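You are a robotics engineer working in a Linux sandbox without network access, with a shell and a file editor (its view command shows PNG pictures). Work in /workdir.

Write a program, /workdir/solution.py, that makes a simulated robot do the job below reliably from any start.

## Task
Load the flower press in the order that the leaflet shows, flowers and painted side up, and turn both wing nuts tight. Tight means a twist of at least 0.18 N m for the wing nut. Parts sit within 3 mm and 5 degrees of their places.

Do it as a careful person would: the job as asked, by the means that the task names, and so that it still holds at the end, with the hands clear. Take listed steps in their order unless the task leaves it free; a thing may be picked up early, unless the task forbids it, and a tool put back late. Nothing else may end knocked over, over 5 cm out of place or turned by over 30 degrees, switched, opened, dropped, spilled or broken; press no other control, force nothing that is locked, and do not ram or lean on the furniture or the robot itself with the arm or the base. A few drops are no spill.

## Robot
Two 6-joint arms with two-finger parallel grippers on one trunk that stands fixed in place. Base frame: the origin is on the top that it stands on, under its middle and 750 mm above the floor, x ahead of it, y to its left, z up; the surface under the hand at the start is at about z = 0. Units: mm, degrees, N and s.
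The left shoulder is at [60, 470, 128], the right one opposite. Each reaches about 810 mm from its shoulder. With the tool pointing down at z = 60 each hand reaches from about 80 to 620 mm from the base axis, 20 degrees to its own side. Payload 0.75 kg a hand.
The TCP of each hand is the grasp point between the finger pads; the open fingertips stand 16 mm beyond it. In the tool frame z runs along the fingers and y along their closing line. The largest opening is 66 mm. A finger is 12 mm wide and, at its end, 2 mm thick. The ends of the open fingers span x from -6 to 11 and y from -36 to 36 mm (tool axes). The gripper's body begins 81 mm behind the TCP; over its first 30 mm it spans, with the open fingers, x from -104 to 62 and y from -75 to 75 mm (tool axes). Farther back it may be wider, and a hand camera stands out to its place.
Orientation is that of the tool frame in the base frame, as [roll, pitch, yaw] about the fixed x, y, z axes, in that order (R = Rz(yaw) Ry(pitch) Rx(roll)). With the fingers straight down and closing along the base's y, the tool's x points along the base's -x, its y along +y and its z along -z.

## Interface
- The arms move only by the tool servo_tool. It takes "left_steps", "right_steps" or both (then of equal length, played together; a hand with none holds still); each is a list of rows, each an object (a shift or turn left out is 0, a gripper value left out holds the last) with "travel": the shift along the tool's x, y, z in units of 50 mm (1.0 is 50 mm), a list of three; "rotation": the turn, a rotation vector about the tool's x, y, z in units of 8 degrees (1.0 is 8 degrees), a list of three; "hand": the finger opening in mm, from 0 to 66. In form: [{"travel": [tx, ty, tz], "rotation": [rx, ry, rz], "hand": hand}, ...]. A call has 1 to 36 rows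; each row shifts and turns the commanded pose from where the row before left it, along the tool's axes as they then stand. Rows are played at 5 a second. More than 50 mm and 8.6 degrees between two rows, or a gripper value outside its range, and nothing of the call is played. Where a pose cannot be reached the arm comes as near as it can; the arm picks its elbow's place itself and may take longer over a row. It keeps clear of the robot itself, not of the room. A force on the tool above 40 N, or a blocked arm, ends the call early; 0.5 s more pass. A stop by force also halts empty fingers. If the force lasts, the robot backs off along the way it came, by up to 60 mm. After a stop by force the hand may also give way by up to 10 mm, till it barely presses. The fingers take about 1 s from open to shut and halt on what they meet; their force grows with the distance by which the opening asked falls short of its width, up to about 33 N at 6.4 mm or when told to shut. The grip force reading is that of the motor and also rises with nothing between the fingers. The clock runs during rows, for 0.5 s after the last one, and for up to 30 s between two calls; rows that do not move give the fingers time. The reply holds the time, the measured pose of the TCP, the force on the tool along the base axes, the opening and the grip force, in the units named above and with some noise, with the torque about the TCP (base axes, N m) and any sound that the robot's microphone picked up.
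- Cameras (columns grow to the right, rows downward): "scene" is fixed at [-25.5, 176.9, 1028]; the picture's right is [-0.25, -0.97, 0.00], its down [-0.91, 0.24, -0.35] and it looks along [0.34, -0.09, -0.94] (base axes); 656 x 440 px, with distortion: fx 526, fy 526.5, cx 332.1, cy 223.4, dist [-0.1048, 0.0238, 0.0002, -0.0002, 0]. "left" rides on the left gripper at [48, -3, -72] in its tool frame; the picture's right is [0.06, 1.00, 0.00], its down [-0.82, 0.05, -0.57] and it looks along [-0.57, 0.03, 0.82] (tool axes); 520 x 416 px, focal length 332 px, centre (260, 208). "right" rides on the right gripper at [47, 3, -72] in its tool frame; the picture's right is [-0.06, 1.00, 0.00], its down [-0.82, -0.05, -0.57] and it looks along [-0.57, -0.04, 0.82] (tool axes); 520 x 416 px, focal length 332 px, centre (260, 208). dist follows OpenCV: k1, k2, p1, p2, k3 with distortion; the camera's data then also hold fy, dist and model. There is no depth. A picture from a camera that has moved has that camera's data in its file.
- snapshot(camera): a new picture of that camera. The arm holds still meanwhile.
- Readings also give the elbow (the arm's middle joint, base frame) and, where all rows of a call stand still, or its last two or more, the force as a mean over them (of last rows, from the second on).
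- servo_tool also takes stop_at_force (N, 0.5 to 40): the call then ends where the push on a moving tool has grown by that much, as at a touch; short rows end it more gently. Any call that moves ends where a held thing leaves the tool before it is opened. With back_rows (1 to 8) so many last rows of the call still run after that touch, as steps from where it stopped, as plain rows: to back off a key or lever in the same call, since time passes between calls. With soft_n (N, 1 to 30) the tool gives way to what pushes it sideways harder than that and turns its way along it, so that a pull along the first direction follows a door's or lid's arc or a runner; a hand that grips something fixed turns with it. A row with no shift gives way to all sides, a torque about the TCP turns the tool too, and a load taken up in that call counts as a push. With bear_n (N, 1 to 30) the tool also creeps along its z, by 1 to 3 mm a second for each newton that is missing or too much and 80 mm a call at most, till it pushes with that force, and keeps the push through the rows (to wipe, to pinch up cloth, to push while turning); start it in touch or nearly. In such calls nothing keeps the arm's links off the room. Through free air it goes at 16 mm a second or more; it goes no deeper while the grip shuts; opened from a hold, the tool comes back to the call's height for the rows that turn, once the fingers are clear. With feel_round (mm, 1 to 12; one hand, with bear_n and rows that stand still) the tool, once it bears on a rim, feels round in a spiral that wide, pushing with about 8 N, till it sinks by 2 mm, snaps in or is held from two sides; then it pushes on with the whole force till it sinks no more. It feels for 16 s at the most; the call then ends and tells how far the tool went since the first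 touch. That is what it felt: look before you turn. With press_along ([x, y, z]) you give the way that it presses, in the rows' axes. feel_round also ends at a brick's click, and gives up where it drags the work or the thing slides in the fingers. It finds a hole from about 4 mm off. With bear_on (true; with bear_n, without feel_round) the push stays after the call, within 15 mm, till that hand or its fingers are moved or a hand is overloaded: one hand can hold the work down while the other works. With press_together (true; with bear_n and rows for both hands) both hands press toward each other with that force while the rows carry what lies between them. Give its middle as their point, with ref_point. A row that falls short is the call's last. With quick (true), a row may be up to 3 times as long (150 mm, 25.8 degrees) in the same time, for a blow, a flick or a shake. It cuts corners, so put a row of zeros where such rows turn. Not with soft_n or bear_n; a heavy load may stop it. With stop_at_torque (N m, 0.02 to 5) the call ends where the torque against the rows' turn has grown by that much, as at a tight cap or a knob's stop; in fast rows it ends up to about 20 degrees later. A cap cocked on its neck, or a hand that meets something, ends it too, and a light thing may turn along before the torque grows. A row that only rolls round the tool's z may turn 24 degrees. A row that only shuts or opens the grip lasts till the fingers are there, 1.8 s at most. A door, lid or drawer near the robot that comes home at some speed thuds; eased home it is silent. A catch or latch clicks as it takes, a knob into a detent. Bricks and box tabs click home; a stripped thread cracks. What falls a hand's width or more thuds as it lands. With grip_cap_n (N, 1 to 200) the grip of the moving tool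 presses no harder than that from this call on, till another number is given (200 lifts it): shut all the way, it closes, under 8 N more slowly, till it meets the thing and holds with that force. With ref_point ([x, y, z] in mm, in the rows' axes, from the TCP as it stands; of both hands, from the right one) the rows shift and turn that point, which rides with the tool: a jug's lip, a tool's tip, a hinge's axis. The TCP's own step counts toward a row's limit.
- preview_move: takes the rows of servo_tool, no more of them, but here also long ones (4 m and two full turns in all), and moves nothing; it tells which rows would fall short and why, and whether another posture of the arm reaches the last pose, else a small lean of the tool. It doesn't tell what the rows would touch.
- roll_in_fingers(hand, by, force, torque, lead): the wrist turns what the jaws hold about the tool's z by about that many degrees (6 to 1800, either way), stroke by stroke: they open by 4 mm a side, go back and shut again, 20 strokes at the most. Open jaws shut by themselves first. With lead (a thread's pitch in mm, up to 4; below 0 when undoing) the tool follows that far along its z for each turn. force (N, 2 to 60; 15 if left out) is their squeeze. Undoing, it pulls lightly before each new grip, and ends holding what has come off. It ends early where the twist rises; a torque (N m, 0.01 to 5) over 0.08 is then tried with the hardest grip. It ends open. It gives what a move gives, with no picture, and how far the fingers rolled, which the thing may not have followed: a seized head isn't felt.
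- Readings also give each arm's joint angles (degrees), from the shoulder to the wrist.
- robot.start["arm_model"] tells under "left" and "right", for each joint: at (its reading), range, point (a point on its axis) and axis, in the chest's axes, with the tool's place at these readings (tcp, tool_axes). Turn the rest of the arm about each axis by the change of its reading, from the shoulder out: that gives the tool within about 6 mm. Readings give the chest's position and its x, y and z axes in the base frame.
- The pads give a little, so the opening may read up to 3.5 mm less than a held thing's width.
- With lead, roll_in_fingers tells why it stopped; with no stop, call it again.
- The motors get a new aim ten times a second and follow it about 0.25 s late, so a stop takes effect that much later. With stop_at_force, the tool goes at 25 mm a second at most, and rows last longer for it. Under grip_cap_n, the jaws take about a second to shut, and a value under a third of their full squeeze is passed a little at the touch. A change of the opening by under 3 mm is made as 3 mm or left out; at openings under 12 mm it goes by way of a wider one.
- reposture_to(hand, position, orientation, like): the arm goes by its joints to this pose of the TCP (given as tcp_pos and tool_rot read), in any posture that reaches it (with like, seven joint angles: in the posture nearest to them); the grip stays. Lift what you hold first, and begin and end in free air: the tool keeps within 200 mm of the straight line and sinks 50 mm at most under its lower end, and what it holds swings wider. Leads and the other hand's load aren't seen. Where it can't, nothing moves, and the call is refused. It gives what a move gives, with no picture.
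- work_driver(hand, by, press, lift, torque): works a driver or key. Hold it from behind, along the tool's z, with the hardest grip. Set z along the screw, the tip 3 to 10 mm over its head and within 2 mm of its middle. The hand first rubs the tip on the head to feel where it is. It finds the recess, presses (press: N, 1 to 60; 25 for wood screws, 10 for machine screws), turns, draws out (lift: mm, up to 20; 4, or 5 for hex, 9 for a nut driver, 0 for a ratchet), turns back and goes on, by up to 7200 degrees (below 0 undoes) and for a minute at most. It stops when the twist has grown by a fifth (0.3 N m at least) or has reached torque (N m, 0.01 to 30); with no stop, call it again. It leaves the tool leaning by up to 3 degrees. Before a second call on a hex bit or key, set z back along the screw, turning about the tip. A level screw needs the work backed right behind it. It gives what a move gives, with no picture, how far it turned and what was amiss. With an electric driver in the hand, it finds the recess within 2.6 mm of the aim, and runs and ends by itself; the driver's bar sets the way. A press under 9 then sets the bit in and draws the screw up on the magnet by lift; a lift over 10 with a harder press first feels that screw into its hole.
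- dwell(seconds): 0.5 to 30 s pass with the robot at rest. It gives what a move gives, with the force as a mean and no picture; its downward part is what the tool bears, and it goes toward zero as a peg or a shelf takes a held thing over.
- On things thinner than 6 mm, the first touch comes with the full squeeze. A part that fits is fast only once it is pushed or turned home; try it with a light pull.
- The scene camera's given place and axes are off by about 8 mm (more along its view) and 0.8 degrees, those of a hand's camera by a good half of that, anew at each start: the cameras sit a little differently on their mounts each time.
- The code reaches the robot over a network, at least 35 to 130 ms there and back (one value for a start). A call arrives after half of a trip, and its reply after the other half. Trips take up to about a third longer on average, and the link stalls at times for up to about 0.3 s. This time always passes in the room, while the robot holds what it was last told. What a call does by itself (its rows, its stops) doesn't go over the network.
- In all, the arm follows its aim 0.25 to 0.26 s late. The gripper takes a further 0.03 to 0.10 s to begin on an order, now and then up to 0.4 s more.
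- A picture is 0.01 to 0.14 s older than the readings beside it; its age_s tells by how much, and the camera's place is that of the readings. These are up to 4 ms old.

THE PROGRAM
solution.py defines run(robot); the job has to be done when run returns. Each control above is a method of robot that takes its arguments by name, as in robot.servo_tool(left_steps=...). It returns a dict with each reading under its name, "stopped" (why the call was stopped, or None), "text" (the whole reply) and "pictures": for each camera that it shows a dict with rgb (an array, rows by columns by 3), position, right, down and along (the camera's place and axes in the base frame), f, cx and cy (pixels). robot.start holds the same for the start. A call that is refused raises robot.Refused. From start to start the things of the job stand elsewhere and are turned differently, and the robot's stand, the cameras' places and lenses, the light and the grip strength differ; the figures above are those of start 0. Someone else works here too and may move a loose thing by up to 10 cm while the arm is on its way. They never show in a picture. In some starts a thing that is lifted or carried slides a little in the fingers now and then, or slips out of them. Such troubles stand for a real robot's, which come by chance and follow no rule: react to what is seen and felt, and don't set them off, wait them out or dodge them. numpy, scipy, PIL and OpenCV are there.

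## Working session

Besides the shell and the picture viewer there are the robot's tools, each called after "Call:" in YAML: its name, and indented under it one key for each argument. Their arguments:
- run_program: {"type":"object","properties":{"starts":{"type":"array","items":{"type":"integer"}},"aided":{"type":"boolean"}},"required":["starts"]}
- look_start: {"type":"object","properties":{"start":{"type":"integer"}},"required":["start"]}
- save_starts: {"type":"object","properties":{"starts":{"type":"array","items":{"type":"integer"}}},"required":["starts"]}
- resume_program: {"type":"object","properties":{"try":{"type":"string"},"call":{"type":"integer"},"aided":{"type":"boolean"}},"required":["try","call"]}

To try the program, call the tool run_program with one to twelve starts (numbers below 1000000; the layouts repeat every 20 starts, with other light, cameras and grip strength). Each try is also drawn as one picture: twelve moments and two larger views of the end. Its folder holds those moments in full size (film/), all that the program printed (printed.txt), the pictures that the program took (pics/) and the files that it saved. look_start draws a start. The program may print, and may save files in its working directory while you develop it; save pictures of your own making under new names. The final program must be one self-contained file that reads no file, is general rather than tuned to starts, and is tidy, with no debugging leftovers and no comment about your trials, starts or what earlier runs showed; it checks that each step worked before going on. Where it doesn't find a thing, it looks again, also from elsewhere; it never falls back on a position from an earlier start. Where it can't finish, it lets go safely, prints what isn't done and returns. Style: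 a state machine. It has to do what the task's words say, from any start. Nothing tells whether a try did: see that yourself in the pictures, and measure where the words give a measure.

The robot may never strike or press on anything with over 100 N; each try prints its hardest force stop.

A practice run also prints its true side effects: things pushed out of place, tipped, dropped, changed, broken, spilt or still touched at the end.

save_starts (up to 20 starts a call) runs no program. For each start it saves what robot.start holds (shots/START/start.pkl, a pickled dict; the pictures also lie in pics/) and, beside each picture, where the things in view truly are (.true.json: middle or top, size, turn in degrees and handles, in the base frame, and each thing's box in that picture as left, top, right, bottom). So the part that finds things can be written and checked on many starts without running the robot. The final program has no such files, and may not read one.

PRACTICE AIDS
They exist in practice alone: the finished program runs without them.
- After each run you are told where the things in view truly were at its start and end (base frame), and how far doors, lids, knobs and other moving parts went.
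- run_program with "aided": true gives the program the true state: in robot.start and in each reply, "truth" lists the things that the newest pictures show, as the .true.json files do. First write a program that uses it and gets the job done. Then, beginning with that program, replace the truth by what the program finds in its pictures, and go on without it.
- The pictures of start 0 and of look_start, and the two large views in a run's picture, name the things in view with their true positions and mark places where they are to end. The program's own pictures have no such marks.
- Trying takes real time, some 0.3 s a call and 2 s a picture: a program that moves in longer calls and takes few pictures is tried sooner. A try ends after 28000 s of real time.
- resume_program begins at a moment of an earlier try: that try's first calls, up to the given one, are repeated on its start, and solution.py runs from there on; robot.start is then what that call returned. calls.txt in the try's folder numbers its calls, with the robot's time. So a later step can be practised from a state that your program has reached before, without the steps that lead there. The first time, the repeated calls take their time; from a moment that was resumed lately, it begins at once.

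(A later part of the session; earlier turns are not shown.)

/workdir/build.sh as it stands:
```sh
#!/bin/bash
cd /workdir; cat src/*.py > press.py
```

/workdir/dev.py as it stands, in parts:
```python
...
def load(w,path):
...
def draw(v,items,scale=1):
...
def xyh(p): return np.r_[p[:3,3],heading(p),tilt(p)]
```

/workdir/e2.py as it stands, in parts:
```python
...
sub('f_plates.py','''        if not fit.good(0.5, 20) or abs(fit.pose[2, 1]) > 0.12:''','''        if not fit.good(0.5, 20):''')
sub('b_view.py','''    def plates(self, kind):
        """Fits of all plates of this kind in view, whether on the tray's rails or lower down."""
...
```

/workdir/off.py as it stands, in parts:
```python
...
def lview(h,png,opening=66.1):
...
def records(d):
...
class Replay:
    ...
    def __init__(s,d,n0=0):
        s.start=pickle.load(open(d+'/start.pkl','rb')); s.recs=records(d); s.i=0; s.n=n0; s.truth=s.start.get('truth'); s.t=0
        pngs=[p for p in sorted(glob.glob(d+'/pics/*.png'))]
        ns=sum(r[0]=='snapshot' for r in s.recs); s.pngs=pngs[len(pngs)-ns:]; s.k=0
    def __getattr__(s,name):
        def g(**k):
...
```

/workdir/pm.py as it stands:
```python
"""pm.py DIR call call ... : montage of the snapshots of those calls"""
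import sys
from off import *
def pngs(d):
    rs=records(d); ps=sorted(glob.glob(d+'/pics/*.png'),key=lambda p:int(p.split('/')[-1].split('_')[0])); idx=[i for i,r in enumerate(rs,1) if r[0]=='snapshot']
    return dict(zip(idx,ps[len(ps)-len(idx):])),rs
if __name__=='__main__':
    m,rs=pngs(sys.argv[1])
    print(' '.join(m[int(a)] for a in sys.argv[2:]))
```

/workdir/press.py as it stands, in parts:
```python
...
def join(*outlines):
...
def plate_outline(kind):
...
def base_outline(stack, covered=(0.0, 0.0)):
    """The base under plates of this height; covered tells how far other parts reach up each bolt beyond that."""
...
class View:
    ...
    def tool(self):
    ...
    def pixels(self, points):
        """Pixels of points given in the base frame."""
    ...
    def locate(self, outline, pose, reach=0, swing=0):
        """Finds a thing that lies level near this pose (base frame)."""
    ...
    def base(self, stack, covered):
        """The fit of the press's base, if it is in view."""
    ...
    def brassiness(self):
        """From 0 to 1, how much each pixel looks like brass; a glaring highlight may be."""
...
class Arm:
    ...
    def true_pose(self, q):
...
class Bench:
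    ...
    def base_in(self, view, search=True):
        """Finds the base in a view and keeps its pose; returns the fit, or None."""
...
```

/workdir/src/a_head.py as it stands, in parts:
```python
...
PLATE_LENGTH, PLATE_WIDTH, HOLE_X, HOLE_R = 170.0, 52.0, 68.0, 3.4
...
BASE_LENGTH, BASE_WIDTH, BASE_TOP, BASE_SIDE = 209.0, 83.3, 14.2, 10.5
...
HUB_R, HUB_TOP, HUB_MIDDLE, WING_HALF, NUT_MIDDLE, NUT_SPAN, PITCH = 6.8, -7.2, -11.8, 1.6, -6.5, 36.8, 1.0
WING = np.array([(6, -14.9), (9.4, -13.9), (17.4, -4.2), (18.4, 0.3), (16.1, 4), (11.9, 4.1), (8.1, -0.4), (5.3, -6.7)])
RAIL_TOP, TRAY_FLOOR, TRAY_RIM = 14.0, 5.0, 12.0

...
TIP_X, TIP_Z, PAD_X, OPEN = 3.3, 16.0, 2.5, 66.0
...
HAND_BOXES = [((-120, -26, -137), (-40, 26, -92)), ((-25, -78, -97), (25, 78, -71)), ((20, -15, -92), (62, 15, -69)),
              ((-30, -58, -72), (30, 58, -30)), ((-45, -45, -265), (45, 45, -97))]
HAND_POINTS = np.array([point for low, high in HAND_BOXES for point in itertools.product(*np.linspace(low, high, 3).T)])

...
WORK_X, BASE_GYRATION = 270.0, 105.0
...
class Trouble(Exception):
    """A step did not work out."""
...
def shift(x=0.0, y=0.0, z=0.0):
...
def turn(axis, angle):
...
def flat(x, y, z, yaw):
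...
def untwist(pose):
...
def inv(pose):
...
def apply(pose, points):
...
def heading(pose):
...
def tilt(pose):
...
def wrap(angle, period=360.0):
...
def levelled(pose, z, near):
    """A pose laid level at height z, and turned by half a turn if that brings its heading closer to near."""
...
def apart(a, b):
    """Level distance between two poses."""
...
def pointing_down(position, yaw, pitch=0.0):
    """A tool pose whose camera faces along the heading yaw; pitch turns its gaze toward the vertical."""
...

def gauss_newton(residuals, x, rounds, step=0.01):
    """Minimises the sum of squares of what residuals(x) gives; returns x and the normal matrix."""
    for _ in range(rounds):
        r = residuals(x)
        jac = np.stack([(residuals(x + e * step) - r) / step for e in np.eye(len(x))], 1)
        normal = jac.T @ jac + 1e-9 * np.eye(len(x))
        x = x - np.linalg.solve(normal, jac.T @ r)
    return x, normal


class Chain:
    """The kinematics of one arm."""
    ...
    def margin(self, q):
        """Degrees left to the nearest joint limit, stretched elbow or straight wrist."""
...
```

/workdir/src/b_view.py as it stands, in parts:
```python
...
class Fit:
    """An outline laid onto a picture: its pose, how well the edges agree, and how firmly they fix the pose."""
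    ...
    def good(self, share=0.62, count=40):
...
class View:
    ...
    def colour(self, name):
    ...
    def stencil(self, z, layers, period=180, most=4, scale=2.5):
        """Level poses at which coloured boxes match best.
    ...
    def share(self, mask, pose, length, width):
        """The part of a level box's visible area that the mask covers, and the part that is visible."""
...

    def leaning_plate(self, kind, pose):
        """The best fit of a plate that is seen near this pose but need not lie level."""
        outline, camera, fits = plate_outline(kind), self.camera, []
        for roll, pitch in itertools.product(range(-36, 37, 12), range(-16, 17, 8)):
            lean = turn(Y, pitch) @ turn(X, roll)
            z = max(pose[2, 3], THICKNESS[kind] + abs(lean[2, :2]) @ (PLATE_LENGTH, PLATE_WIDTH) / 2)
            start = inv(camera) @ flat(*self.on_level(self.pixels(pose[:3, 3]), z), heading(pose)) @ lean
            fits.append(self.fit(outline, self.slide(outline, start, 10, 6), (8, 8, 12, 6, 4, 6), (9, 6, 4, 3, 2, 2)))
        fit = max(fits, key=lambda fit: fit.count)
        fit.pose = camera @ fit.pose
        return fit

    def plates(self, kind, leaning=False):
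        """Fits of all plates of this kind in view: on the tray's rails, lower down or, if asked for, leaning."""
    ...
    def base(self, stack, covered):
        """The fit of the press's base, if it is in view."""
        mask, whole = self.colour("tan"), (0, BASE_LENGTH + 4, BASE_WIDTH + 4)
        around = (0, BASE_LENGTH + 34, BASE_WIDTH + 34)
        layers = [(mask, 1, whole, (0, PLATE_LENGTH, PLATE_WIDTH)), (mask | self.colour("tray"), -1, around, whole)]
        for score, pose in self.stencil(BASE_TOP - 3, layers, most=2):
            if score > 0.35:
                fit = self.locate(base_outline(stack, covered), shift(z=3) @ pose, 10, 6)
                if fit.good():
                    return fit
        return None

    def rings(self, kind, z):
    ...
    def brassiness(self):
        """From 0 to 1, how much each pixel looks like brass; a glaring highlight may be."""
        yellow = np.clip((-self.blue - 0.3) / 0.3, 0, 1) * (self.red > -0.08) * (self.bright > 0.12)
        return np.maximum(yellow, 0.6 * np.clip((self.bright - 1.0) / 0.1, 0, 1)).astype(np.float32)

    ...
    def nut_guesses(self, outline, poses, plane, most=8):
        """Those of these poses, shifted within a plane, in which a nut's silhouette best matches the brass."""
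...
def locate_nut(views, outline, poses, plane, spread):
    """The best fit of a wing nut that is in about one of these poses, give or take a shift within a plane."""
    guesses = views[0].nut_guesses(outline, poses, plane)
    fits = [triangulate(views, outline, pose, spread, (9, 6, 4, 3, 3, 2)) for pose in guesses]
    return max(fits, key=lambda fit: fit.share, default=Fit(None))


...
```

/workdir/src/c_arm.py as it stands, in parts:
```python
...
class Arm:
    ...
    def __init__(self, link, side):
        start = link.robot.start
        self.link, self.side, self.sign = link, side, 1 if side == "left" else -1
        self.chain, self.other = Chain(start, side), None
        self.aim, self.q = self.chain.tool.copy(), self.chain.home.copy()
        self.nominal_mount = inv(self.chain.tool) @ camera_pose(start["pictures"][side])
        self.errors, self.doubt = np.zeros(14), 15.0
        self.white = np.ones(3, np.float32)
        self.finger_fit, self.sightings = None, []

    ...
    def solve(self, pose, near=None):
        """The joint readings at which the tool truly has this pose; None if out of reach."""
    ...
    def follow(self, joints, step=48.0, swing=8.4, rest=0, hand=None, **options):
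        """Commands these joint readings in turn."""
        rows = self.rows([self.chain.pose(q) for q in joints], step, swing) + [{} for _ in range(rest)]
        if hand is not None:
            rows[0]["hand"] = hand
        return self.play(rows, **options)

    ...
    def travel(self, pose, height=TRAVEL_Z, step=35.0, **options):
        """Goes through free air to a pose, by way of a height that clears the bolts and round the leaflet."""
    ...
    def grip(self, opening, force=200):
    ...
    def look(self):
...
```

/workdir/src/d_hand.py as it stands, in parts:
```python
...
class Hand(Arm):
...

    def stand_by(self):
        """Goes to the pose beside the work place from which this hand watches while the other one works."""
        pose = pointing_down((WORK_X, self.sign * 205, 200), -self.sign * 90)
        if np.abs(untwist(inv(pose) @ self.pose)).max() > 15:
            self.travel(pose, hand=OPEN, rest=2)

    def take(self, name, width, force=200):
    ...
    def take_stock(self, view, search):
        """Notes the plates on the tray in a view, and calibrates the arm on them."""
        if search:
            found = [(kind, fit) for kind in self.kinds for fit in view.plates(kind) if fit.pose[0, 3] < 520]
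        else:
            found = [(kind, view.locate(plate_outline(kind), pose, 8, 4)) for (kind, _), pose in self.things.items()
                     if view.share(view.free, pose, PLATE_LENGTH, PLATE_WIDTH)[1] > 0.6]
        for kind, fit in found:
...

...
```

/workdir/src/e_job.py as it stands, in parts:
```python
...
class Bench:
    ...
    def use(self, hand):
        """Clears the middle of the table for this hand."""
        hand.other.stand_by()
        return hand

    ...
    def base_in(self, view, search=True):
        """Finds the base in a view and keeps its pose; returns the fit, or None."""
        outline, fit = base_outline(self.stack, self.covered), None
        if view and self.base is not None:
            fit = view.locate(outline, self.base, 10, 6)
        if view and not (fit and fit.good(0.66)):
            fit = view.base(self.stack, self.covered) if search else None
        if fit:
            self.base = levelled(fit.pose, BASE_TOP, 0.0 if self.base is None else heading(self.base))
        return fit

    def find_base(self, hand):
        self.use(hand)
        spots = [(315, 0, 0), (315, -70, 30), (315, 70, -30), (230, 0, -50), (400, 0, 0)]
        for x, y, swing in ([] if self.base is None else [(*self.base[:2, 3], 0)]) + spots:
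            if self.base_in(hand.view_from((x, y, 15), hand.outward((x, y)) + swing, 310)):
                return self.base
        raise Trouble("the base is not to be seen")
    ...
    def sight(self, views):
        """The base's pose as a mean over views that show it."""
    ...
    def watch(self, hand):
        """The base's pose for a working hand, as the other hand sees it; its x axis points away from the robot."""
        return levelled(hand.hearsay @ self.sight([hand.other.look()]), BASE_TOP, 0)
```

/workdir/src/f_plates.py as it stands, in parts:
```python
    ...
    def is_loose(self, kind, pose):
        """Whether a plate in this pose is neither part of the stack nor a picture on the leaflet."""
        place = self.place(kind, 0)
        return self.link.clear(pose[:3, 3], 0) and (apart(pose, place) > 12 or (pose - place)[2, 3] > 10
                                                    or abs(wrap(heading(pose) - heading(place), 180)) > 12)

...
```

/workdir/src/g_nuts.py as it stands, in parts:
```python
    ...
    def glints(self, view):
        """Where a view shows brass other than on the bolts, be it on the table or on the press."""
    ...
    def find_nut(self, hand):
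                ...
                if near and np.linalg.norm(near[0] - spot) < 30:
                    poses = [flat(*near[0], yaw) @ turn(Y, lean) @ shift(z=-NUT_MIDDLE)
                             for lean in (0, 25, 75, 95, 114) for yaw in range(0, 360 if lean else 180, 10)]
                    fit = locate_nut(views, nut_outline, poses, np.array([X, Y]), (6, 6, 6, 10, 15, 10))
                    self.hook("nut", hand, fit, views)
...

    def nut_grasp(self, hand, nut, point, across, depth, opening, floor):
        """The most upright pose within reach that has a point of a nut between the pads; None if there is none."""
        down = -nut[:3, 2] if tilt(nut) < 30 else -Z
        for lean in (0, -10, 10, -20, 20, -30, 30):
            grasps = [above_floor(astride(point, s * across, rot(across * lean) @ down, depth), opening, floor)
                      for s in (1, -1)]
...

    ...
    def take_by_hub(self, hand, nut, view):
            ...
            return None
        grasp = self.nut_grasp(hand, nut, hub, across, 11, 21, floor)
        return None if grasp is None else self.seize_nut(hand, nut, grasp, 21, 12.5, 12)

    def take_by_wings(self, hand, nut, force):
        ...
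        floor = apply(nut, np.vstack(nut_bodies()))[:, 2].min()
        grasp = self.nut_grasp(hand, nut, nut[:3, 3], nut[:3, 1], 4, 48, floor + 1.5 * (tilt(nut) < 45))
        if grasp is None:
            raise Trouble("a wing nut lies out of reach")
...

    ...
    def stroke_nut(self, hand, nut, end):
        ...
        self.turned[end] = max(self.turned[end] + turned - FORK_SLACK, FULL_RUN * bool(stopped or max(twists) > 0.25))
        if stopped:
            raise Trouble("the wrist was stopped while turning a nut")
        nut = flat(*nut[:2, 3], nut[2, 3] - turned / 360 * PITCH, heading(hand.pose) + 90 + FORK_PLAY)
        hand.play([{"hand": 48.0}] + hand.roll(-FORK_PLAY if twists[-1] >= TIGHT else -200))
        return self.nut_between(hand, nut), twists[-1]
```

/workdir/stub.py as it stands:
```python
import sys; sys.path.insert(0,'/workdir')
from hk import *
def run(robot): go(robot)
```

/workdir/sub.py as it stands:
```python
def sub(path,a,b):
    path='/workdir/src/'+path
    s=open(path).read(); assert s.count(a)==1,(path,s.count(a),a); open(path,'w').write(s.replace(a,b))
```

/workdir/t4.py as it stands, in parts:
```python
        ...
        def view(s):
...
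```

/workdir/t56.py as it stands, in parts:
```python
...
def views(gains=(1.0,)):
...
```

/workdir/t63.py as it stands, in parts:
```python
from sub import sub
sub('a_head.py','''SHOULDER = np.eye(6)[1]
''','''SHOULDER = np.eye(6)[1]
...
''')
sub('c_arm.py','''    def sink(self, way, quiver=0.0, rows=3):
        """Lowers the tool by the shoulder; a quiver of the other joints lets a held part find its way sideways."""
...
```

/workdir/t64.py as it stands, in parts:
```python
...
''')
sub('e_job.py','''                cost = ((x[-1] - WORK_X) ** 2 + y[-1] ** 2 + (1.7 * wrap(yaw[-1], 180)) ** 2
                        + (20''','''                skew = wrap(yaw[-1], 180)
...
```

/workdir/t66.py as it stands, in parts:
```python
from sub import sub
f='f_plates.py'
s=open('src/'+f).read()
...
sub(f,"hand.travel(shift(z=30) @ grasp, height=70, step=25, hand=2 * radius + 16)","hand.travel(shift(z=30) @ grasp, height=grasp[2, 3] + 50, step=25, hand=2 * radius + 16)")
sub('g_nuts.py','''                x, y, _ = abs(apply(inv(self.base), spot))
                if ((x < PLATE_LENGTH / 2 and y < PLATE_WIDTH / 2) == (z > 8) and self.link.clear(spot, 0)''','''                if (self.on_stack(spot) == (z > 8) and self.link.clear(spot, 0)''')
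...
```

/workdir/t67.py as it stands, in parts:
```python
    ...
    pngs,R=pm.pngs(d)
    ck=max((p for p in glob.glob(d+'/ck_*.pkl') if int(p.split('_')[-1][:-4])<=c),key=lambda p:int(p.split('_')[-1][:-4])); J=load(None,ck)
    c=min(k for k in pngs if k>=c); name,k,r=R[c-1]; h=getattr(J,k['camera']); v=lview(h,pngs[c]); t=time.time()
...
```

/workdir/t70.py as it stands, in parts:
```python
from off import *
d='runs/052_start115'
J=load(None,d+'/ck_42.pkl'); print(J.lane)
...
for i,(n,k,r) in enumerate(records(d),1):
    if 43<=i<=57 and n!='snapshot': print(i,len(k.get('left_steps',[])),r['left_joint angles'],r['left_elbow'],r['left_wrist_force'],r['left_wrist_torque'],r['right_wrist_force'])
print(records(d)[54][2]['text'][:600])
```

View /workdir/v/m.png

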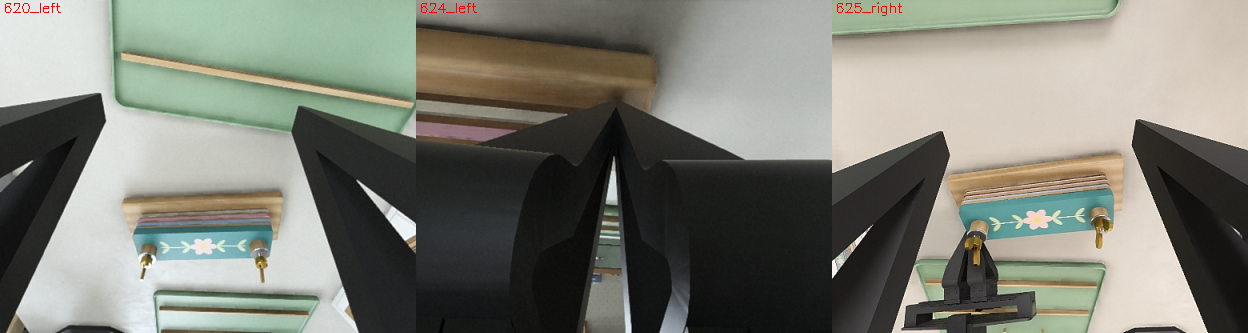

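```bash
cd /workdir && cat > t72.py <<'E'
from off import *
import pickle
d='runs/051_start110/pics/'
J=load(None,'runs/052_start110/ck_440.pkl')
ps=sorted(glob.glob(d+'*.png'),key=lambda p:int(p.split('/')[-1].split('_')[0]))
ims=[]
for p in ps:
    n=int(p.split('/')[-1].split('_')[0])
    if n<470: continue
    h=J.right if 'right' in p else J.left
    v=lview(h,p)
    if v.tool[2,3]<120: continue
    o=base_outline(J.stack,J.covered)
    f=v.locate(o,J.base,10,6); g=v.base(J.stack,J.covered)
    print(p[-13:],v.tool[:3,3].round(),xyh(f.pose),round(f.share,2),f.count,None if g is None else (xyh(g.pose),round(g.share,2),g.count))
    J.base_in(v)
    if n>600 and len(ims)<2: ims.append(draw(v,[(o,f.seen)]))
cv2.imwrite('v/m.png',np.hstack(ims))
E
python3 t72.py
```

```text
/477_left.png [342.   3. 133.] [280.45  -6.27  14.2   -2.63   0.  ] 1.0 26.0 None
498_right.png [216.  -7. 120.] [282.7   -8.7   13.62  -2.09   0.15] 0.82 67.0 None
/499_left.png [269. 206. 202.] [280.5   -6.75  14.47  -2.75   0.02] 1.0 65.0 None
510_right.png [208. -15. 134.] [279.41  -9.03  14.3   -2.01   0.02] 1.0 53.0 (array([279.42,  -9.03,  14.32,  -2.01,   0.02]), np.float64(1.0), np.float64(53.0))
516_right.png [207. -22. 142.] [279.24 -10.2   14.23  -2.82   0.01] 1.0 57.0 (array([279.24, -10.21,  14.28,  -2.82,   0.02]), np.float64(1.0), np.float64(57.0))
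606_right.png [249. -60. 241.] [280.22  -8.13  14.2    6.16   0.01] 0.8 49.0 (array([282.67, -29.25,  14.35,   7.  ,   0.  ]), np.float64(1.0), np.float64(60.0))
616_right.png [250. -58. 242.] [280.25  -8.36  14.2    6.14   0.01] 0.8 49.0 (array([282.71, -29.36,  14.34,   6.99,   0.01]), np.float64(1.0), np.float64(59.0))
629_right.png [251. -61. 241.] [280.5   -8.11  14.2    6.12   0.01] 0.8 49.0 (array([282.99, -29.39,  14.35,   6.95,   0.  ]), np.float64(1.0), np.float64(60.0))
639_right.png [251. -58. 243.] [280.47  -8.43  14.2    6.14   0.01] 0.8 49.0 (array([282.91, -29.34,  14.45,   6.98,   0.01]), np.float64(1.0), np.float64(59.0))
649_right.png [250. -59. 242.] [280.12  -8.42  14.2    6.12   0.01] 0.84 51.0 (array([282.61, -29.39,  14.34,   6.98,   0.  ]), np.float64(1.0), np.float64(60.0))
```

```bash
cd /workdir
grep -n -B3 -A6 TROUBLE runs/049_start41/out.txt | cut -c1-200 | head -40; for c in $(grep TROUBLE runs/049_start41/out.txt | awk '{print $4}' | head -1); do python3 t21.py runs/049_start41 $((c-6)) $((c+6)) right | cut -c1-190; done
```

```text
196-  stroke 933 1947.5387984138524 207.0 [0.0, 0.04, -0.02, 0.04, 0.08, 0.08, 0.02, 0.01, 0.01, 0.06] None 20.0
197-  meet 936 q6 -35 [-1.5  -1.09  8.53] dyaw 2.4 0.85 55.0 [208.31   6.62  84.84] [([270.0, -2.0, 41.0], 174.0, 0)] [([338.0, -10.0, 85.0], -97.0, 0), ([203.0, 5.0, 79.0], -47.0, 0)]
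198-  stroke 943 2134.5387984138524 109.71428571428571 [0.0, -0.01, 0.07, 0.15, 0.34, 0.32, -0.01] stopped in row 1 (right hand): the held thing left the tool; the commanded pose is now the measured o
199:TROUBLE 943 call 525 tighten the wrist was stopped while turning a nut stopped in row 1 (right hand): the held thing left the tool; the commanded pose is now the measured one
200-STATE check_base None t 954 call 531 real 2022 [275.22  -2.41  -5.22] [([269.0, 1.0, 41.0], 172.0, 0)]
201-STATE fetch_base None t 956 call 533 real 2024 [274.99   1.14  -8.68] [([269.0, 1.0, 41.0], 172.0, 0)]
202-STATE study None t 956 call 533 real 2024 [274.99   1.14  -8.68] [([269.0, 1.0, 41.0], 172.0, 0)]
203-STATE tighten None t 956 call 533 real 2024 [274.99   1.14  -8.68] [([269.0, 1.0, 41.0], 172.0, 0)]
204-  pressing 967 [ 0.16 -1.41  1.91] [-7.0, 9.6, 17.5]
205-  nut 969 [ 207.96   11.21   84.78 -120.5     0.38    0.05] 0.79 49.0 [([337.0, -10.0, 85.0], -100.0, 0), ([202.0, 10.0, 79.0], -123.0, 0)]
--
224-  stroke 1046 664.9213981914963 201.82206273088127 [0.0] None 20.4
225-  meet 1049 q6 -50 [ 0.09 -2.21  4.77] dyaw 0.5 0.88 56.0 [344.27  -8.32  89.2 ] [([271.0, 1.0, 41.0], 172.0, 0)] [([338.0, -8.0, 83.0], 132.0, 0), ([204.0, 10.0, 79.0], -132.0, 0)]
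226-  stroke 1053 846.7434609223776 201.57108572961522 [0.0] stopped in row 11 (right hand): the held thing left the tool; the commanded pose is now the measured one 18.6
227:TROUBLE 1053 call 584 tighten the wrist was stopped while turning a nut stopped in row 11 (right hand): the held thing left the tool; the commanded pose is now the measured one
228-STATE check_base None t 1067 call 590 real 2562 [275.03  -1.14  -9.21] [([271.0, 1.0, 41.0], 172.0, 0)]
229-STATE fetch_base None t 1069 call 592 real 2564 [276.7   0.8  -8.2] [([271.0, 1.0, 41.0], 172.0, 0)]
230-STATE study None t 1069 call 592 real 2564 [276.7   0.8  -8.2] [([271.0, 1.0, 41.0], 172.0, 0)]
231-STATE tighten None t 1069 call 592 real 2564 [276.7   0.8  -8.2] [([271.0, 1.0, 41.0], 172.0, 0)]
232-  pressing 1083 [ 0.22 -2.31  1.89] [-2.9, 9.7, 23.1]
233-  nut 1085 [344.11  -8.98  89.04 128.56   0.55   0.04] 0.99 69.0 [([339.0, -9.0, 82.0], -51.0, 0), ([204.0, 9.0, 79.0], -132.0, 0)]
519 servo R 2 [20.0] 937.4 [204.8, 4.2, 91.4] [-177.9, -2.2, -66.5] F [-1.4, -0.9, -0.3] w 20.0 0.0 
520 servo R 1 [] 938.1 [205.9, 4.2, 91.2] [-177.2, -1.2, -88.9] F [1.9, 2.5, 1.0] w 20.0 0.1 
521 servo R 1 [] 939.1 [207.0, 3.8, 91.4] [-176.8, 0.1, -112.2] F [0.4, -1.2, 1.1] w 18.8 3.8 
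522 servo R 1 [] 939.9 [207.1, 3.4, 91.4] [-177.0, 1.1, -134.2] F [-1.1, -7.4, -0.3] w 20.4 3.3 
523 servo R 1 [] 940.8 [206.1, 3.8, 91.3] [-177.6, 2.1, -155.1] F [2.1, 2.0, 2.5] w 20.6 4.6 
524 servo R 1 [] 941.5 [205.3, 3.7, 91.5] [-178.0, 2.4, -163.4] F [-0.4, -0.8, 1.3] w 21.6 6.6 
525 servo R 1 [] 943.0 [203.8, 4.2, 91.4] [-178.5, 2.7, -175.3] F [1.5, 4.3, 1.8] w 19.0 1.2 stopped in row 1 (right hand): the held thing left the tool;
526 servo R 3 [35.0] 944.4 [203.0, 3.7, 92.4] [-178.4, 2.5, -175.3] F [-0.7, -1.9, -0.3] w 35.0 0.3 
527 servo R 2 [] 945.3 [202.7, 2.1, 111.3] [-177.1, 2.1, -175.2] F [0.9, 1.3, -3.9] w 35.0 0.0 
528 servo R 15 [66.0] 948.9 [271.9, -204.8, 196.9] [-178.3, -2.3, -85.5] F [4.5, 6.4, 0.5] w 66.0 0.0 
529 servo L 3 [0.0] 950.1 [271.7, -205.0, 196.9] [-178.3, -2.3, -85.5] F [3.2, 6.5, 1.0] w 66.0 0.1 
530 servo L 6 [] 951.9 [271.9, -205.6, 196.9] [-178.4, -2.3, -85.4] F [3.2, 5.1, -0.4] w 66.0 0.0 
531 servo L 8 [66.0] 954.2 [272.0, -206.1, 197.0] [-178.4, -2.4, -85.4] F [2.7, 4.4, -0.5] w 66.0 0.1 
```

```bash
cd /workdir && python3 - <<'E'
from sub import sub
sub('a_head.py','''HAND_POINTS = np.array([point for low, high in HAND_BOXES for point in itertools.product(*np.linspace(low, high, 3).T)])''',
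'''HAND_POINTS = np.array([point for low, high in HAND_BOXES for point in itertools.product(*np.linspace(low, high, 5).T)])''')
sub('a_head.py','''def gauss_newton(''','''def gap(a, b):
    """The distance between the bodies of two hands in these poses."""
    points = np.vstack([apply(inv(a) @ b, HAND_POINTS), apply(inv(b) @ a, HAND_POINTS)])
    return min(np.linalg.norm(points - np.clip(points, low, high), axis=1).min() for low, high in HAND_BOXES)


def gauss_newton(''')
E
./build.sh; cat > t73.py <<'E'
import sys
from off import *
for d in sys.argv[1:]:
    cks=sorted(glob.glob(d+'/ck_*.pkl'),key=lambda p:int(p.split('_')[-1][:-4])); ns=[int(p.split('_')[-1][:-4]) for p in cks]
    st=[l.split() for l in open(d+'/out.txt') if l.startswith('STATE')]; st=[(int(l[l.index('call')+1]),l[1]) for l in st]
    J=load(None,cks[6]); best={}
    for i,(n,k,r) in enumerate(records(d),1):
        if isinstance(r,str) or n=='snapshot': continue
        s=[b for a,b in st if a<i][-1]
        ps=[h.true_pose(np.array(r[h.side+'_joint angles'])[Chain.MOVING]) for h in J.hands]
        g=gap(*ps)
        if g<best.get(s,(1e9,))[0]: best[s]=(round(g),i)
    print(d[5:],' '.join(f'{s}:{g}@{i}' for s,(g,i) in best.items() if g<45))
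E
python3 t73.py runs/049_* runs/052_*
```

```text
049_start40 survey:14@16 fetch_base:0@46 study:0@68 fit_part:30@111 pass_nut:7@375 fit_nut:31@391 check_part:22@435 tighten:16@505 check_base:0@527 put_back:0@662
049_start41 survey:24@16 fetch_base:0@53 study:0@68 fit_part:31@113 pass_nut:0@423 fit_nut:34@396 check_part:19@442 tighten:17@488 check_base:9@760 put_back:9@762
049_start42 survey:0@33 fetch_base:0@81 study:0@85 fit_part:29@120 pass_nut:0@402 fit_nut:29@473 check_part:24@474 tighten:16@670 check_base:0@563 put_back:4@682
049_start43 survey:16@16 fetch_base:0@56 study:0@76 fit_part:9@339 pass_nut:6@467 fit_nut:12@482 check_part:23@483 tighten:13@564 check_base:3@591 put_back:5@710
049_start44 survey:0@33 fetch_base:0@53 study:0@84 fit_part:18@263 check_base:0@196 check_part:24@471 pass_nut:5@396 fit_nut:42@414 tighten:14@665 put_back:0@710
049_start45 survey:0@33 fetch_base:0@45 study:0@73 fit_part:25@117 pass_nut:1@400 fit_nut:29@455 check_part:23@456 tighten:14@557 check_base:0@563 put_back:0@687
049_start46 survey:0@33 fetch_base:8@45 study:0@49 fit_part:32@247 pass_nut:12@387 fit_nut:34@453 check_part:28@454 tighten:17@524 check_base:10@663 put_back:10@665
049_start47 survey:31@16 fetch_base:11@60 study:0@65 fit_part:23@141 pass_nut:5@385 fit_nut:23@449 check_part:21@450 tighten:17@544 check_base:21@643 put_back:31@671
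052_start110 survey:15@33 fetch_base:1@48 study:0@60 fit_part:34@251 check_base:5@234 pass_nut:15@387 fit_nut:36@438 check_part:22@439 tighten:16@500 put_back:10@651
052_start115 fetch_base:0@46 check_base:29@347
052_start116 survey:24@16 fetch_base:0@46 study:0@65 fit_part:35@141 fetch_nut:0@441 pass_nut:11@387 fit_nut:37@408 check_part:15@472 check_base:0@544
```

```bash
cd /workdir && python3 - <<'E'
from sub import sub
# give way
sub('c_arm.py','''        self.chain, self.other = Chain(start, side), None
''','''        self.chain, self.other, self.watching = Chain(start, side), None, False
''')
sub('c_arm.py','''        """Commands these joint readings in turn."""
''','''        """Commands these joint readings in turn; a watching hand that is in the way steps back first."""
        if self.other.watching and min(gap(self.true_pose(q), self.other.pose) for q in joints) < 15:
            self.other.stand_by(back=True)
        self.watching = False
''')
sub('d_hand.py','''    def stand_by(self):
        """Goes to the pose beside the work place from which this hand watches while the other one works."""
        pose = pointing_down((WORK_X, self.sign * 205, 200), -self.sign * 90)
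        if np.abs(untwist(inv(pose) @ self.pose)).max() > 15:
            self.travel(pose, hand=OPEN, rest=2)
''','''    def stand_by(self, back=False):
        """Goes to the pose from which this hand watches the work place, or farther back if the other needs the room."""
        pose = pointing_down((WORK_X, self.sign * 205, 200), -self.sign * 90)
        back = back or gap(pose, self.other.pose) < 8
        pose = shift(y=self.sign * 130 * back) @ pose
        if np.abs(untwist(inv(pose) @ self.pose)).max() > 15:
            self.travel(pose, hand=OPEN, rest=2)
        self.watching = not back
''')
sub('e_job.py','''        return levelled(hand.hearsay @ self.sight([hand.other.look()]), BASE_TOP, 0)''','''        hand.other.stand_by()
        return levelled(hand.hearsay @ self.sight([hand.other.look()]), BASE_TOP, 0)''')
# base fit
sub('e_job.py','''        """Finds the base in a view and keeps its pose; returns the fit, or None."""
        outline, fit = base_outline(self.stack, self.covered), None
        if view and self.base is not None:
            fit = view.locate(outline, self.base, 10, 6)
        if view and not (fit and fit.good(0.66)):
            fit = view.base(self.stack, self.covered) if search else None
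        if fit:
            self.base = levelled(fit.pose, BASE_TOP, 0.0 if self.base is None else heading(self.base))
        return fit
''','''        """Finds the base in a view and keeps its pose; returns the fit, or None.

        Without search, only a clearly better match elsewhere replaces the one near its last pose.
        """
        if view is None:
            return None
        fit = Fit(None) if self.base is None else view.locate(base_outline(self.stack, self.covered), self.base, 10, 6)
        if search or not fit.good(0.9, 0):
            found = view.base(self.stack, self.covered)
            if found.share > fit.share + 0.05 and found.count > fit.count and found.good(0.62 if search else 0.9):
                fit = found
        if not fit.good():
            return None
        self.base = levelled(fit.pose, BASE_TOP, 0.0 if self.base is None else heading(self.base))
        return fit
''')
sub('b_view.py','''        """The fit of the press's base, if it is in view."""''','''        """The best fit of the press's base anywhere in view."""''')
sub('b_view.py','''        for score, pose in self.stencil(BASE_TOP - 3, layers, most=2):
            if score > 0.35:
                fit = self.locate(base_outline(stack, covered), shift(z=3) @ pose, 10, 6)
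                if fit.good():
                    return fit
        return None
''','''        fits = [self.locate(base_outline(stack, covered), shift(z=3) @ pose, 10, 6)
                for score, pose in self.stencil(BASE_TOP - 3, layers, most=2) if score > 0.35]
        return max(fits, key=lambda fit: fit.share * fit.good(), default=Fit(None))
''')
# false card
sub('d_hand.py','''            found = [(kind, fit) for kind in self.kinds for fit in view.plates(kind) if fit.pose[0, 3] < 520]
''','''            found = [(kind, fit) for kind in self.kinds for fit in view.plates(kind)
                     if fit.pose[0, 3] < 520 and not view.wood_beside(fit.pose)]
''')
sub('b_view.py','''    def leaning_plate(self, kind, pose):''','''    def wood_beside(self, pose):
        """Whether wood runs along a long side of a plate in this pose, as it does where that is a part of the base."""
        sides = [pose @ shift(y=s * (PLATE_WIDTH / 2 + 10)) for s in (1, -1)]
        return max(self.share(self.colour("tan"), side, PLATE_LENGTH, 8)[0] for side in sides) > 0.6

    def leaning_plate(self, kind, pose):''')
sub('f_plates.py','''        """Whether a plate in this pose is neither part of the stack nor a picture on the leaflet."""''','''        """Whether a plate in this pose is neither part of the press nor a picture on the leaflet."""''')
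sub('f_plates.py','''(apart(pose, place) > 12 or (pose - place)[2, 3] > 10
                                                    or abs(wrap(heading(pose) - heading(place), 180)) > 12)''','''(apart(pose, place) > 28 or (pose - place)[2, 3] > 10
                                                    or abs(wrap(heading(pose) - heading(place), 180)) > 9)''')
# nuts
sub('g_nuts.py','''                    poses = [flat(*near[0], yaw) @ turn(Y, lean) @ shift(z=-NUT_MIDDLE)
                             for lean in (0, 25, 75, 95, 114) for yaw in range(0, 360 if lean else 180, 10)]
''','''                    poses = [flat(*near[0], yaw) @ turn(Y, lean) @ turn(Z, roll) @ shift(z=-NUT_MIDDLE)
                             for lean, roll in NUT_RESTS for yaw in range(0, 360 if lean else 180, 10)]
''')
sub('a_head.py','''RAIL_TOP, TRAY_FLOOR''','''# How a loose nut may rest: the lean of its axis, and its turn about that axis when a wing lies on a tray's rim.
NUT_RESTS = [(0, 0), (25, 0), (25, 90)] + list(itertools.product((75, 95, 114), (0, 28, -28)))
RAIL_TOP, TRAY_FLOOR''')
sub('g_nuts.py','''    def nut_grasp(self, hand, nut, point, across, depth, opening, floor):
        """The most upright pose within reach that has a point of a nut between the pads; None if there is none."""
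        down = -nut[:3, 2] if tilt(nut) < 30 else -Z
''','''    def nut_grasp(self, hand, point, across, down, depth, opening, floor):
        """The pose within reach, pointing nearest to down, that has a point between the pads; None if there is none."""
''')
sub('g_nuts.py','''self.nut_grasp(hand, nut, hub, across, 11, 21, floor)''','''self.nut_grasp(hand, hub, across, -nut[:3, 0] * np.sign(nut[2, 0]), 11, 21, floor)''')
sub('g_nuts.py','''        grasp = self.nut_grasp(hand, nut, nut[:3, 3], nut[:3, 1], 4, 48, floor + 1.5 * (tilt(nut) < 45))
''','''        down = -nut[:3, 2] if tilt(nut) < 30 else -Z
        grasp = self.nut_grasp(hand, nut[:3, 3], nut[:3, 1], down, 4, 48, floor + 1.5 * (tilt(nut) < 45))
''')
sub('g_nuts.py','''        if stopped:
            raise Trouble("the wrist was stopped while turning a nut")
''','''        if stopped:
            hand.grip(48)
            raise Trouble("the wrist was stopped while turning a nut")
''')
E
./build.sh; cat > t74.py <<'E'
from off import *
from pm import pngs
d='runs/052_start116'; m,rs=pngs(d)
J=load(None,d+'/ck_411.pkl')
for h in J.hands: h.watching=False
print([ (h.side,h.chain.margin(h.solve(pointing_down((270,h.sign*335,200),-h.sign*90)))) for h in J.hands])
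st=[int(l.split()[l.split().index('call')+1]) for l in open(d+'/out.txt') if l.startswith('STATE fetch_nut')]
calls=sorted(m)
for c0 in st[1:]:
    cs=[c for c in calls if c>c0 and 'right' in m[c]][:6]
    for a,b in zip(cs,cs[1:]):
        vs=[lview(J.right,m[b]),lview(J.right,m[a])]
        if max(v.tool[2,3] for v in vs)>150 or vs[0].tool[2,3]<vs[1].tool[2,3]-60: continue
        near=J.glints(vs[0])
        if not near: continue
        t=time.time()
        poses=[flat(*near[0], yaw) @ turn(Y, lean) @ turn(Z, roll) @ shift(z=-NUT_MIDDLE) for lean, roll in NUT_RESTS for yaw in range(0, 360 if lean else 180, 10)]
        f=locate_nut(vs,nut_outline,poses,np.array([X,Y]),(6,6,6,10,15,10))
        print(a,b,xyh(f.pose),round(np.degrees(np.arcsin(f.pose[2,1]))),round(f.share,2),f.count,round(time.time()-t,1)); break
# false card
d='runs/052_start115'; m,rs=pngs(d); J=load(None,d+'/ck_34.pkl')
for c in sorted(m)[:8]:
    if 'left' in m[c]:
        v=lview(J.left,m[c]); print(c,[(xyh(f.pose)[:2].round().tolist(),bool(v.wood_beside(f.pose))) for f in v.plates('card')])
E
python3 t74.py; sed -i 's/None if g is None else (xyh(g.pose),round(g.share,2),g.count)/round(g.share,2),g.count,J.base_in(v,False) and xyh(J.base)/' t72.py; python3 t72.py | tail -5
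```

```text
[('left', np.float64(44.42000637421003)), ('right', np.float64(42.90542941736051))]
416 418 [ 361.16 -391.32   10.08   92.24   75.3 ] 28 0.88 91.0 0.8
482 484 [ 351.3  -396.03   15.39   79.52    4.75] 0 0.36 47.0 0.7
556 558 [ 360.93 -391.54   10.05   89.82   74.32] 28 0.88 136.0 0.7
634 636 [ 356.47 -396.38   11.7    71.43   24.39] 24 0.37 44.0 0.7
695 697 [ 360.62 -391.37    3.67  -77.77   98.11] -30 0.5 77.0 0.7
773 775 [ 361.04 -391.59    9.79   90.53   74.81] 27 0.93 144.0 0.7
3 [([246.0, 217.0], False), ([335.0, 215.0], False)]
5 [([321.0, 218.0], False), ([397.0, 218.0], False), ([247.0, 218.0], False), ([472.0, 218.0], False)]
7 [([397.0, 218.0], False), ([321.0, 218.0], False), ([246.0, 218.0], False), ([472.0, 218.0], False), ([379.0, -22.0], False)]
9 [([321.0, 218.0], False), ([397.0, 218.0], False), ([472.0, 219.0], False), ([247.0, 217.0], False)]
11 [([320.0, 218.0], False), ([247.0, 217.0], False), ([397.0, 218.0], False)]
13 [([397.0, 218.0], False), ([471.0, 218.0], False), ([247.0, 218.0], False), ([321.0, 218.0], False)]
15 [([397.0, 218.0], False), ([247.0, 218.0], False), ([321.0, 218.0], False)]
17 [([482.0, 220.0], False)]
606_right.png [249. -60. 241.] [280.21  -8.14  14.2    6.16   0.01] 0.8 49.0 1.0 60.0 [282.67 -29.25  14.2    7.     0.  ]
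616_right.png [250. -58. 242.] [282.72 -29.36  14.35   6.99   0.01] 1.0 59.0 1.0 59.0 [282.72 -29.36  14.2    6.99   0.  ]
629_right.png [251. -61. 241.] [282.98 -29.39  14.36   6.95   0.  ] 1.0 60.0 1.0 60.0 [282.98 -29.39  14.2    6.95   0.  ]
639_right.png [251. -58. 243.] [282.91 -29.34  14.45   6.98   0.  ] 1.0 59.0 1.0 59.0 [282.91 -29.34  14.2    6.98   0.  ]
649_right.png [250. -59. 242.] [282.62 -29.39  14.35   6.98   0.01] 1.0 60.0 1.0 60.0 [282.62 -29.39  14.2    6.98   0.  ]
```

```bash
cd /workdir && cat > t75.py <<'E'
from off import *
from pm import pngs
d='runs/052_start115'; m,rs=pngs(d); J=load(None,d+'/ck_34.pkl')
v=lview(J.left,m[7]); fs=v.plates('card'); f=fs[-1]; print(f.share,f.count,[v.share(v.colour('tan'),f.pose@shift(y=s*36),170,8) for s in(1,-1)],[round(v.share(v.colour('tray'),f.pose,194,76)[0],2) for f in fs])
a=draw(v,[(plate_outline('card'),inv(v.camera)@f.pose)])
d='runs/052_start116'; m,rs=pngs(d); J=load(None,d+'/ck_411.pkl'); ims=[]
for c in (484,636,697,775):
    v=lview(J.right,m[c]); p=v.pixels(np.array([356,-394,8.])).astype(int)
    s=np.s_[p[1]-52:p[1]+52,p[0]-52:p[0]+52]
    ims.append(np.vstack([draw(v,[])[s],np.dstack([v.brassiness()*255]*3).astype(np.uint8)[s]]))
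    print(J.glints(v))
cv2.imwrite('v/m.png',np.hstack([a,cv2.resize(np.hstack(ims),None,fx=2,fy=2)]))
E
python3 t75.py
```

```text
0.7777777777777778 56.0 [(np.float32(0.0), np.float64(0.0)), (np.float64(0.35241044207317074), np.float64(1.0))] [np.float64(0.3), np.float64(0.35), np.float64(0.34), np.float64(0.33), np.float64(0.0)]
[array([ 353.  , -396.44,    8.  ])]
[array([ 353.39, -396.5 ,    8.  ])]
[array([ 352.64, -396.58,    8.  ])]
[array([ 352.65, -396.7 ,    8.  ])]
```

View /workdir/v/m.png

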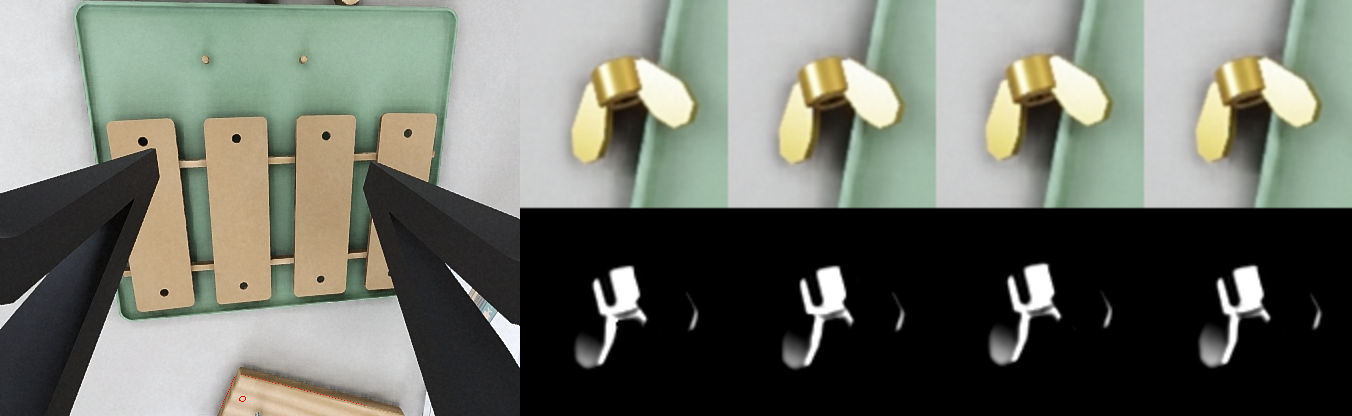

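```bash
cd /workdir && python3 - <<'E'
from sub import sub
sub('d_hand.py','''                     if fit.pose[0, 3] < 520 and not view.wood_beside(fit.pose)]
''','''                     if fit.pose[0, 3] < 520 and view.on_tray(fit.pose)]
''')
sub('b_view.py','''    def wood_beside(self, pose):
        """Whether wood runs along a long side of a plate in this pose, as it does where that is a part of the base."""
        sides = [pose @ shift(y=s * (PLATE_WIDTH / 2 + 10)) for s in (1, -1)]
        return max(self.share(self.colour("tan"), side, PLATE_LENGTH, 8)[0] for side in sides) > 0.6
''','''    def on_tray(self, pose):
        """Whether a tray shows round a plate in this pose; if not, that may be a part of the base."""
        return self.share(self.colour("tray"), pose, PLATE_LENGTH + 24, PLATE_WIDTH + 24)[0] > 0.08
''')
sub('b_view.py','''        return np.maximum(yellow, 0.6 * np.clip((self.bright - 1.0) / 0.1, 0, 1)).astype(np.float32)''','''        glare = np.clip((self.bright - 1.0 + 0.1 * np.clip(-self.blue / 0.08, 0, 1) * (self.red > -0.08)) / 0.1, 0, 1)
        return np.maximum(yellow, 0.6 * glare).astype(np.float32)''')
sub('b_view.py','''    guesses = views[0].nut_guesses(outline, poses, plane)
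''','''    guesses = [pose for view in views for pose in view.nut_guesses(outline, poses, plane)]
''')
E
./build.sh; sed -i '/^# false card/,$d' t74.py; python3 t74.py; cat > t76.py <<'E'
import sys
from off import *
from pm import pngs
for d in sys.argv[1:]:
    m,rs=pngs(d); cks=sorted(glob.glob(d+'/ck_*.pkl'),key=lambda p:int(p.split('_')[-1][:-4])); J=load(None,cks[0]); n=int(cks[0].split('_')[-1][:-4]); out=[]
    for h in J.hands:
        sh=[]
        for c in [c for c in sorted(m) if c<n and h.side in m[c]][1:4]:
            v=lview(h,m[c])
            for p in h.things.values():
                s,vis=v.share(v.colour('tray'),p,194,76)
                if vis>.5: sh.append(s)
        out.append(f'{min(sh):.2f}..{max(sh):.2f} n{len(h.things)}')
    print(d[5:],out)
E
python3 t76.py runs/049_* runs/050_* runs/052_* runs/046_*
```

```text
[('left', np.float64(44.42000637421003)), ('right', np.float64(42.90542941736051))]
416 418 [ 361.16 -391.32   10.08   92.24   75.3 ] 28 0.88 91.0 1.2
482 484 [ 360.97 -391.56    9.85   90.99   75.16] 27 0.9 140.0 1.5
556 558 [ 360.94 -391.52   10.05   90.08   74.63] 27 0.9 139.0 1.4
634 636 [ 361.14 -391.59    9.82   89.56   74.48] 27 0.89 137.0 1.4
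695 697 [ 360.75 -391.7    10.59   90.     74.59] 28 0.89 138.0 1.5
773 775 [ 361.04 -391.59    9.79   90.53   74.81] 27 0.93 144.0 1.6
049_start40 ['0.25..0.34 n4', '0.24..0.40 n4']
049_start41 ['0.27..0.37 n4', '0.23..0.39 n4']
049_start42 ['0.25..0.36 n4', '0.24..0.39 n4']
049_start43 ['0.26..0.33 n4', '0.14..0.40 n4']
049_start44 ['0.22..0.33 n4', '0.21..0.39 n4']
049_start45 ['0.25..0.36 n4', '0.27..0.38 n4']
049_start46 ['0.23..0.37 n4', '0.24..0.38 n4']
049_start47 ['0.25..0.35 n4', '0.13..0.38 n4']
050_start48 ['0.27..0.35 n4', '0.21..0.38 n4']
050_start49 ['0.26..0.34 n4', '0.22..0.37 n4']
050_start50 ['0.28..0.34 n4', '0.07..0.39 n4']
050_start51 ['0.20..0.32 n4', '0.19..0.36 n4']
050_start52 ['0.22..0.40 n4', '0.11..0.38 n4']
050_start53 ['0.25..0.34 n4', '0.25..0.37 n4']
052_start110 ['0.28..0.34 n4', '0.11..0.41 n4']
052_start115 ['0.23..0.35 n5', '0.18..0.38 n4']
052_start116 ['0.28..0.36 n4', '0.23..0.38 n4']
046_start32 ['0.28..0.41 n4', '0.14..0.43 n4']
046_start33 ['0.25..0.36 n4', '0.24..0.38 n4']
046_start34 ['0.29..0.36 n4', '0.12..0.41 n4']
046_start35 ['0.25..0.34 n4', '0.13..0.40 n4']
046_start36 ['0.26..0.36 n4', '0.23..0.43 n4']
046_start37 ['0.25..0.32 n4', '0.10..0.38 n3']
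```

```bash
cd /workdir && sed -i 's/PLATE_WIDTH + 24)\[0\] > 0.08/PLATE_WIDTH + 24)[0] > 0.05/' src/b_view.py && ./build.sh && cp stub.py solution.py
```

```text
(no output)
```

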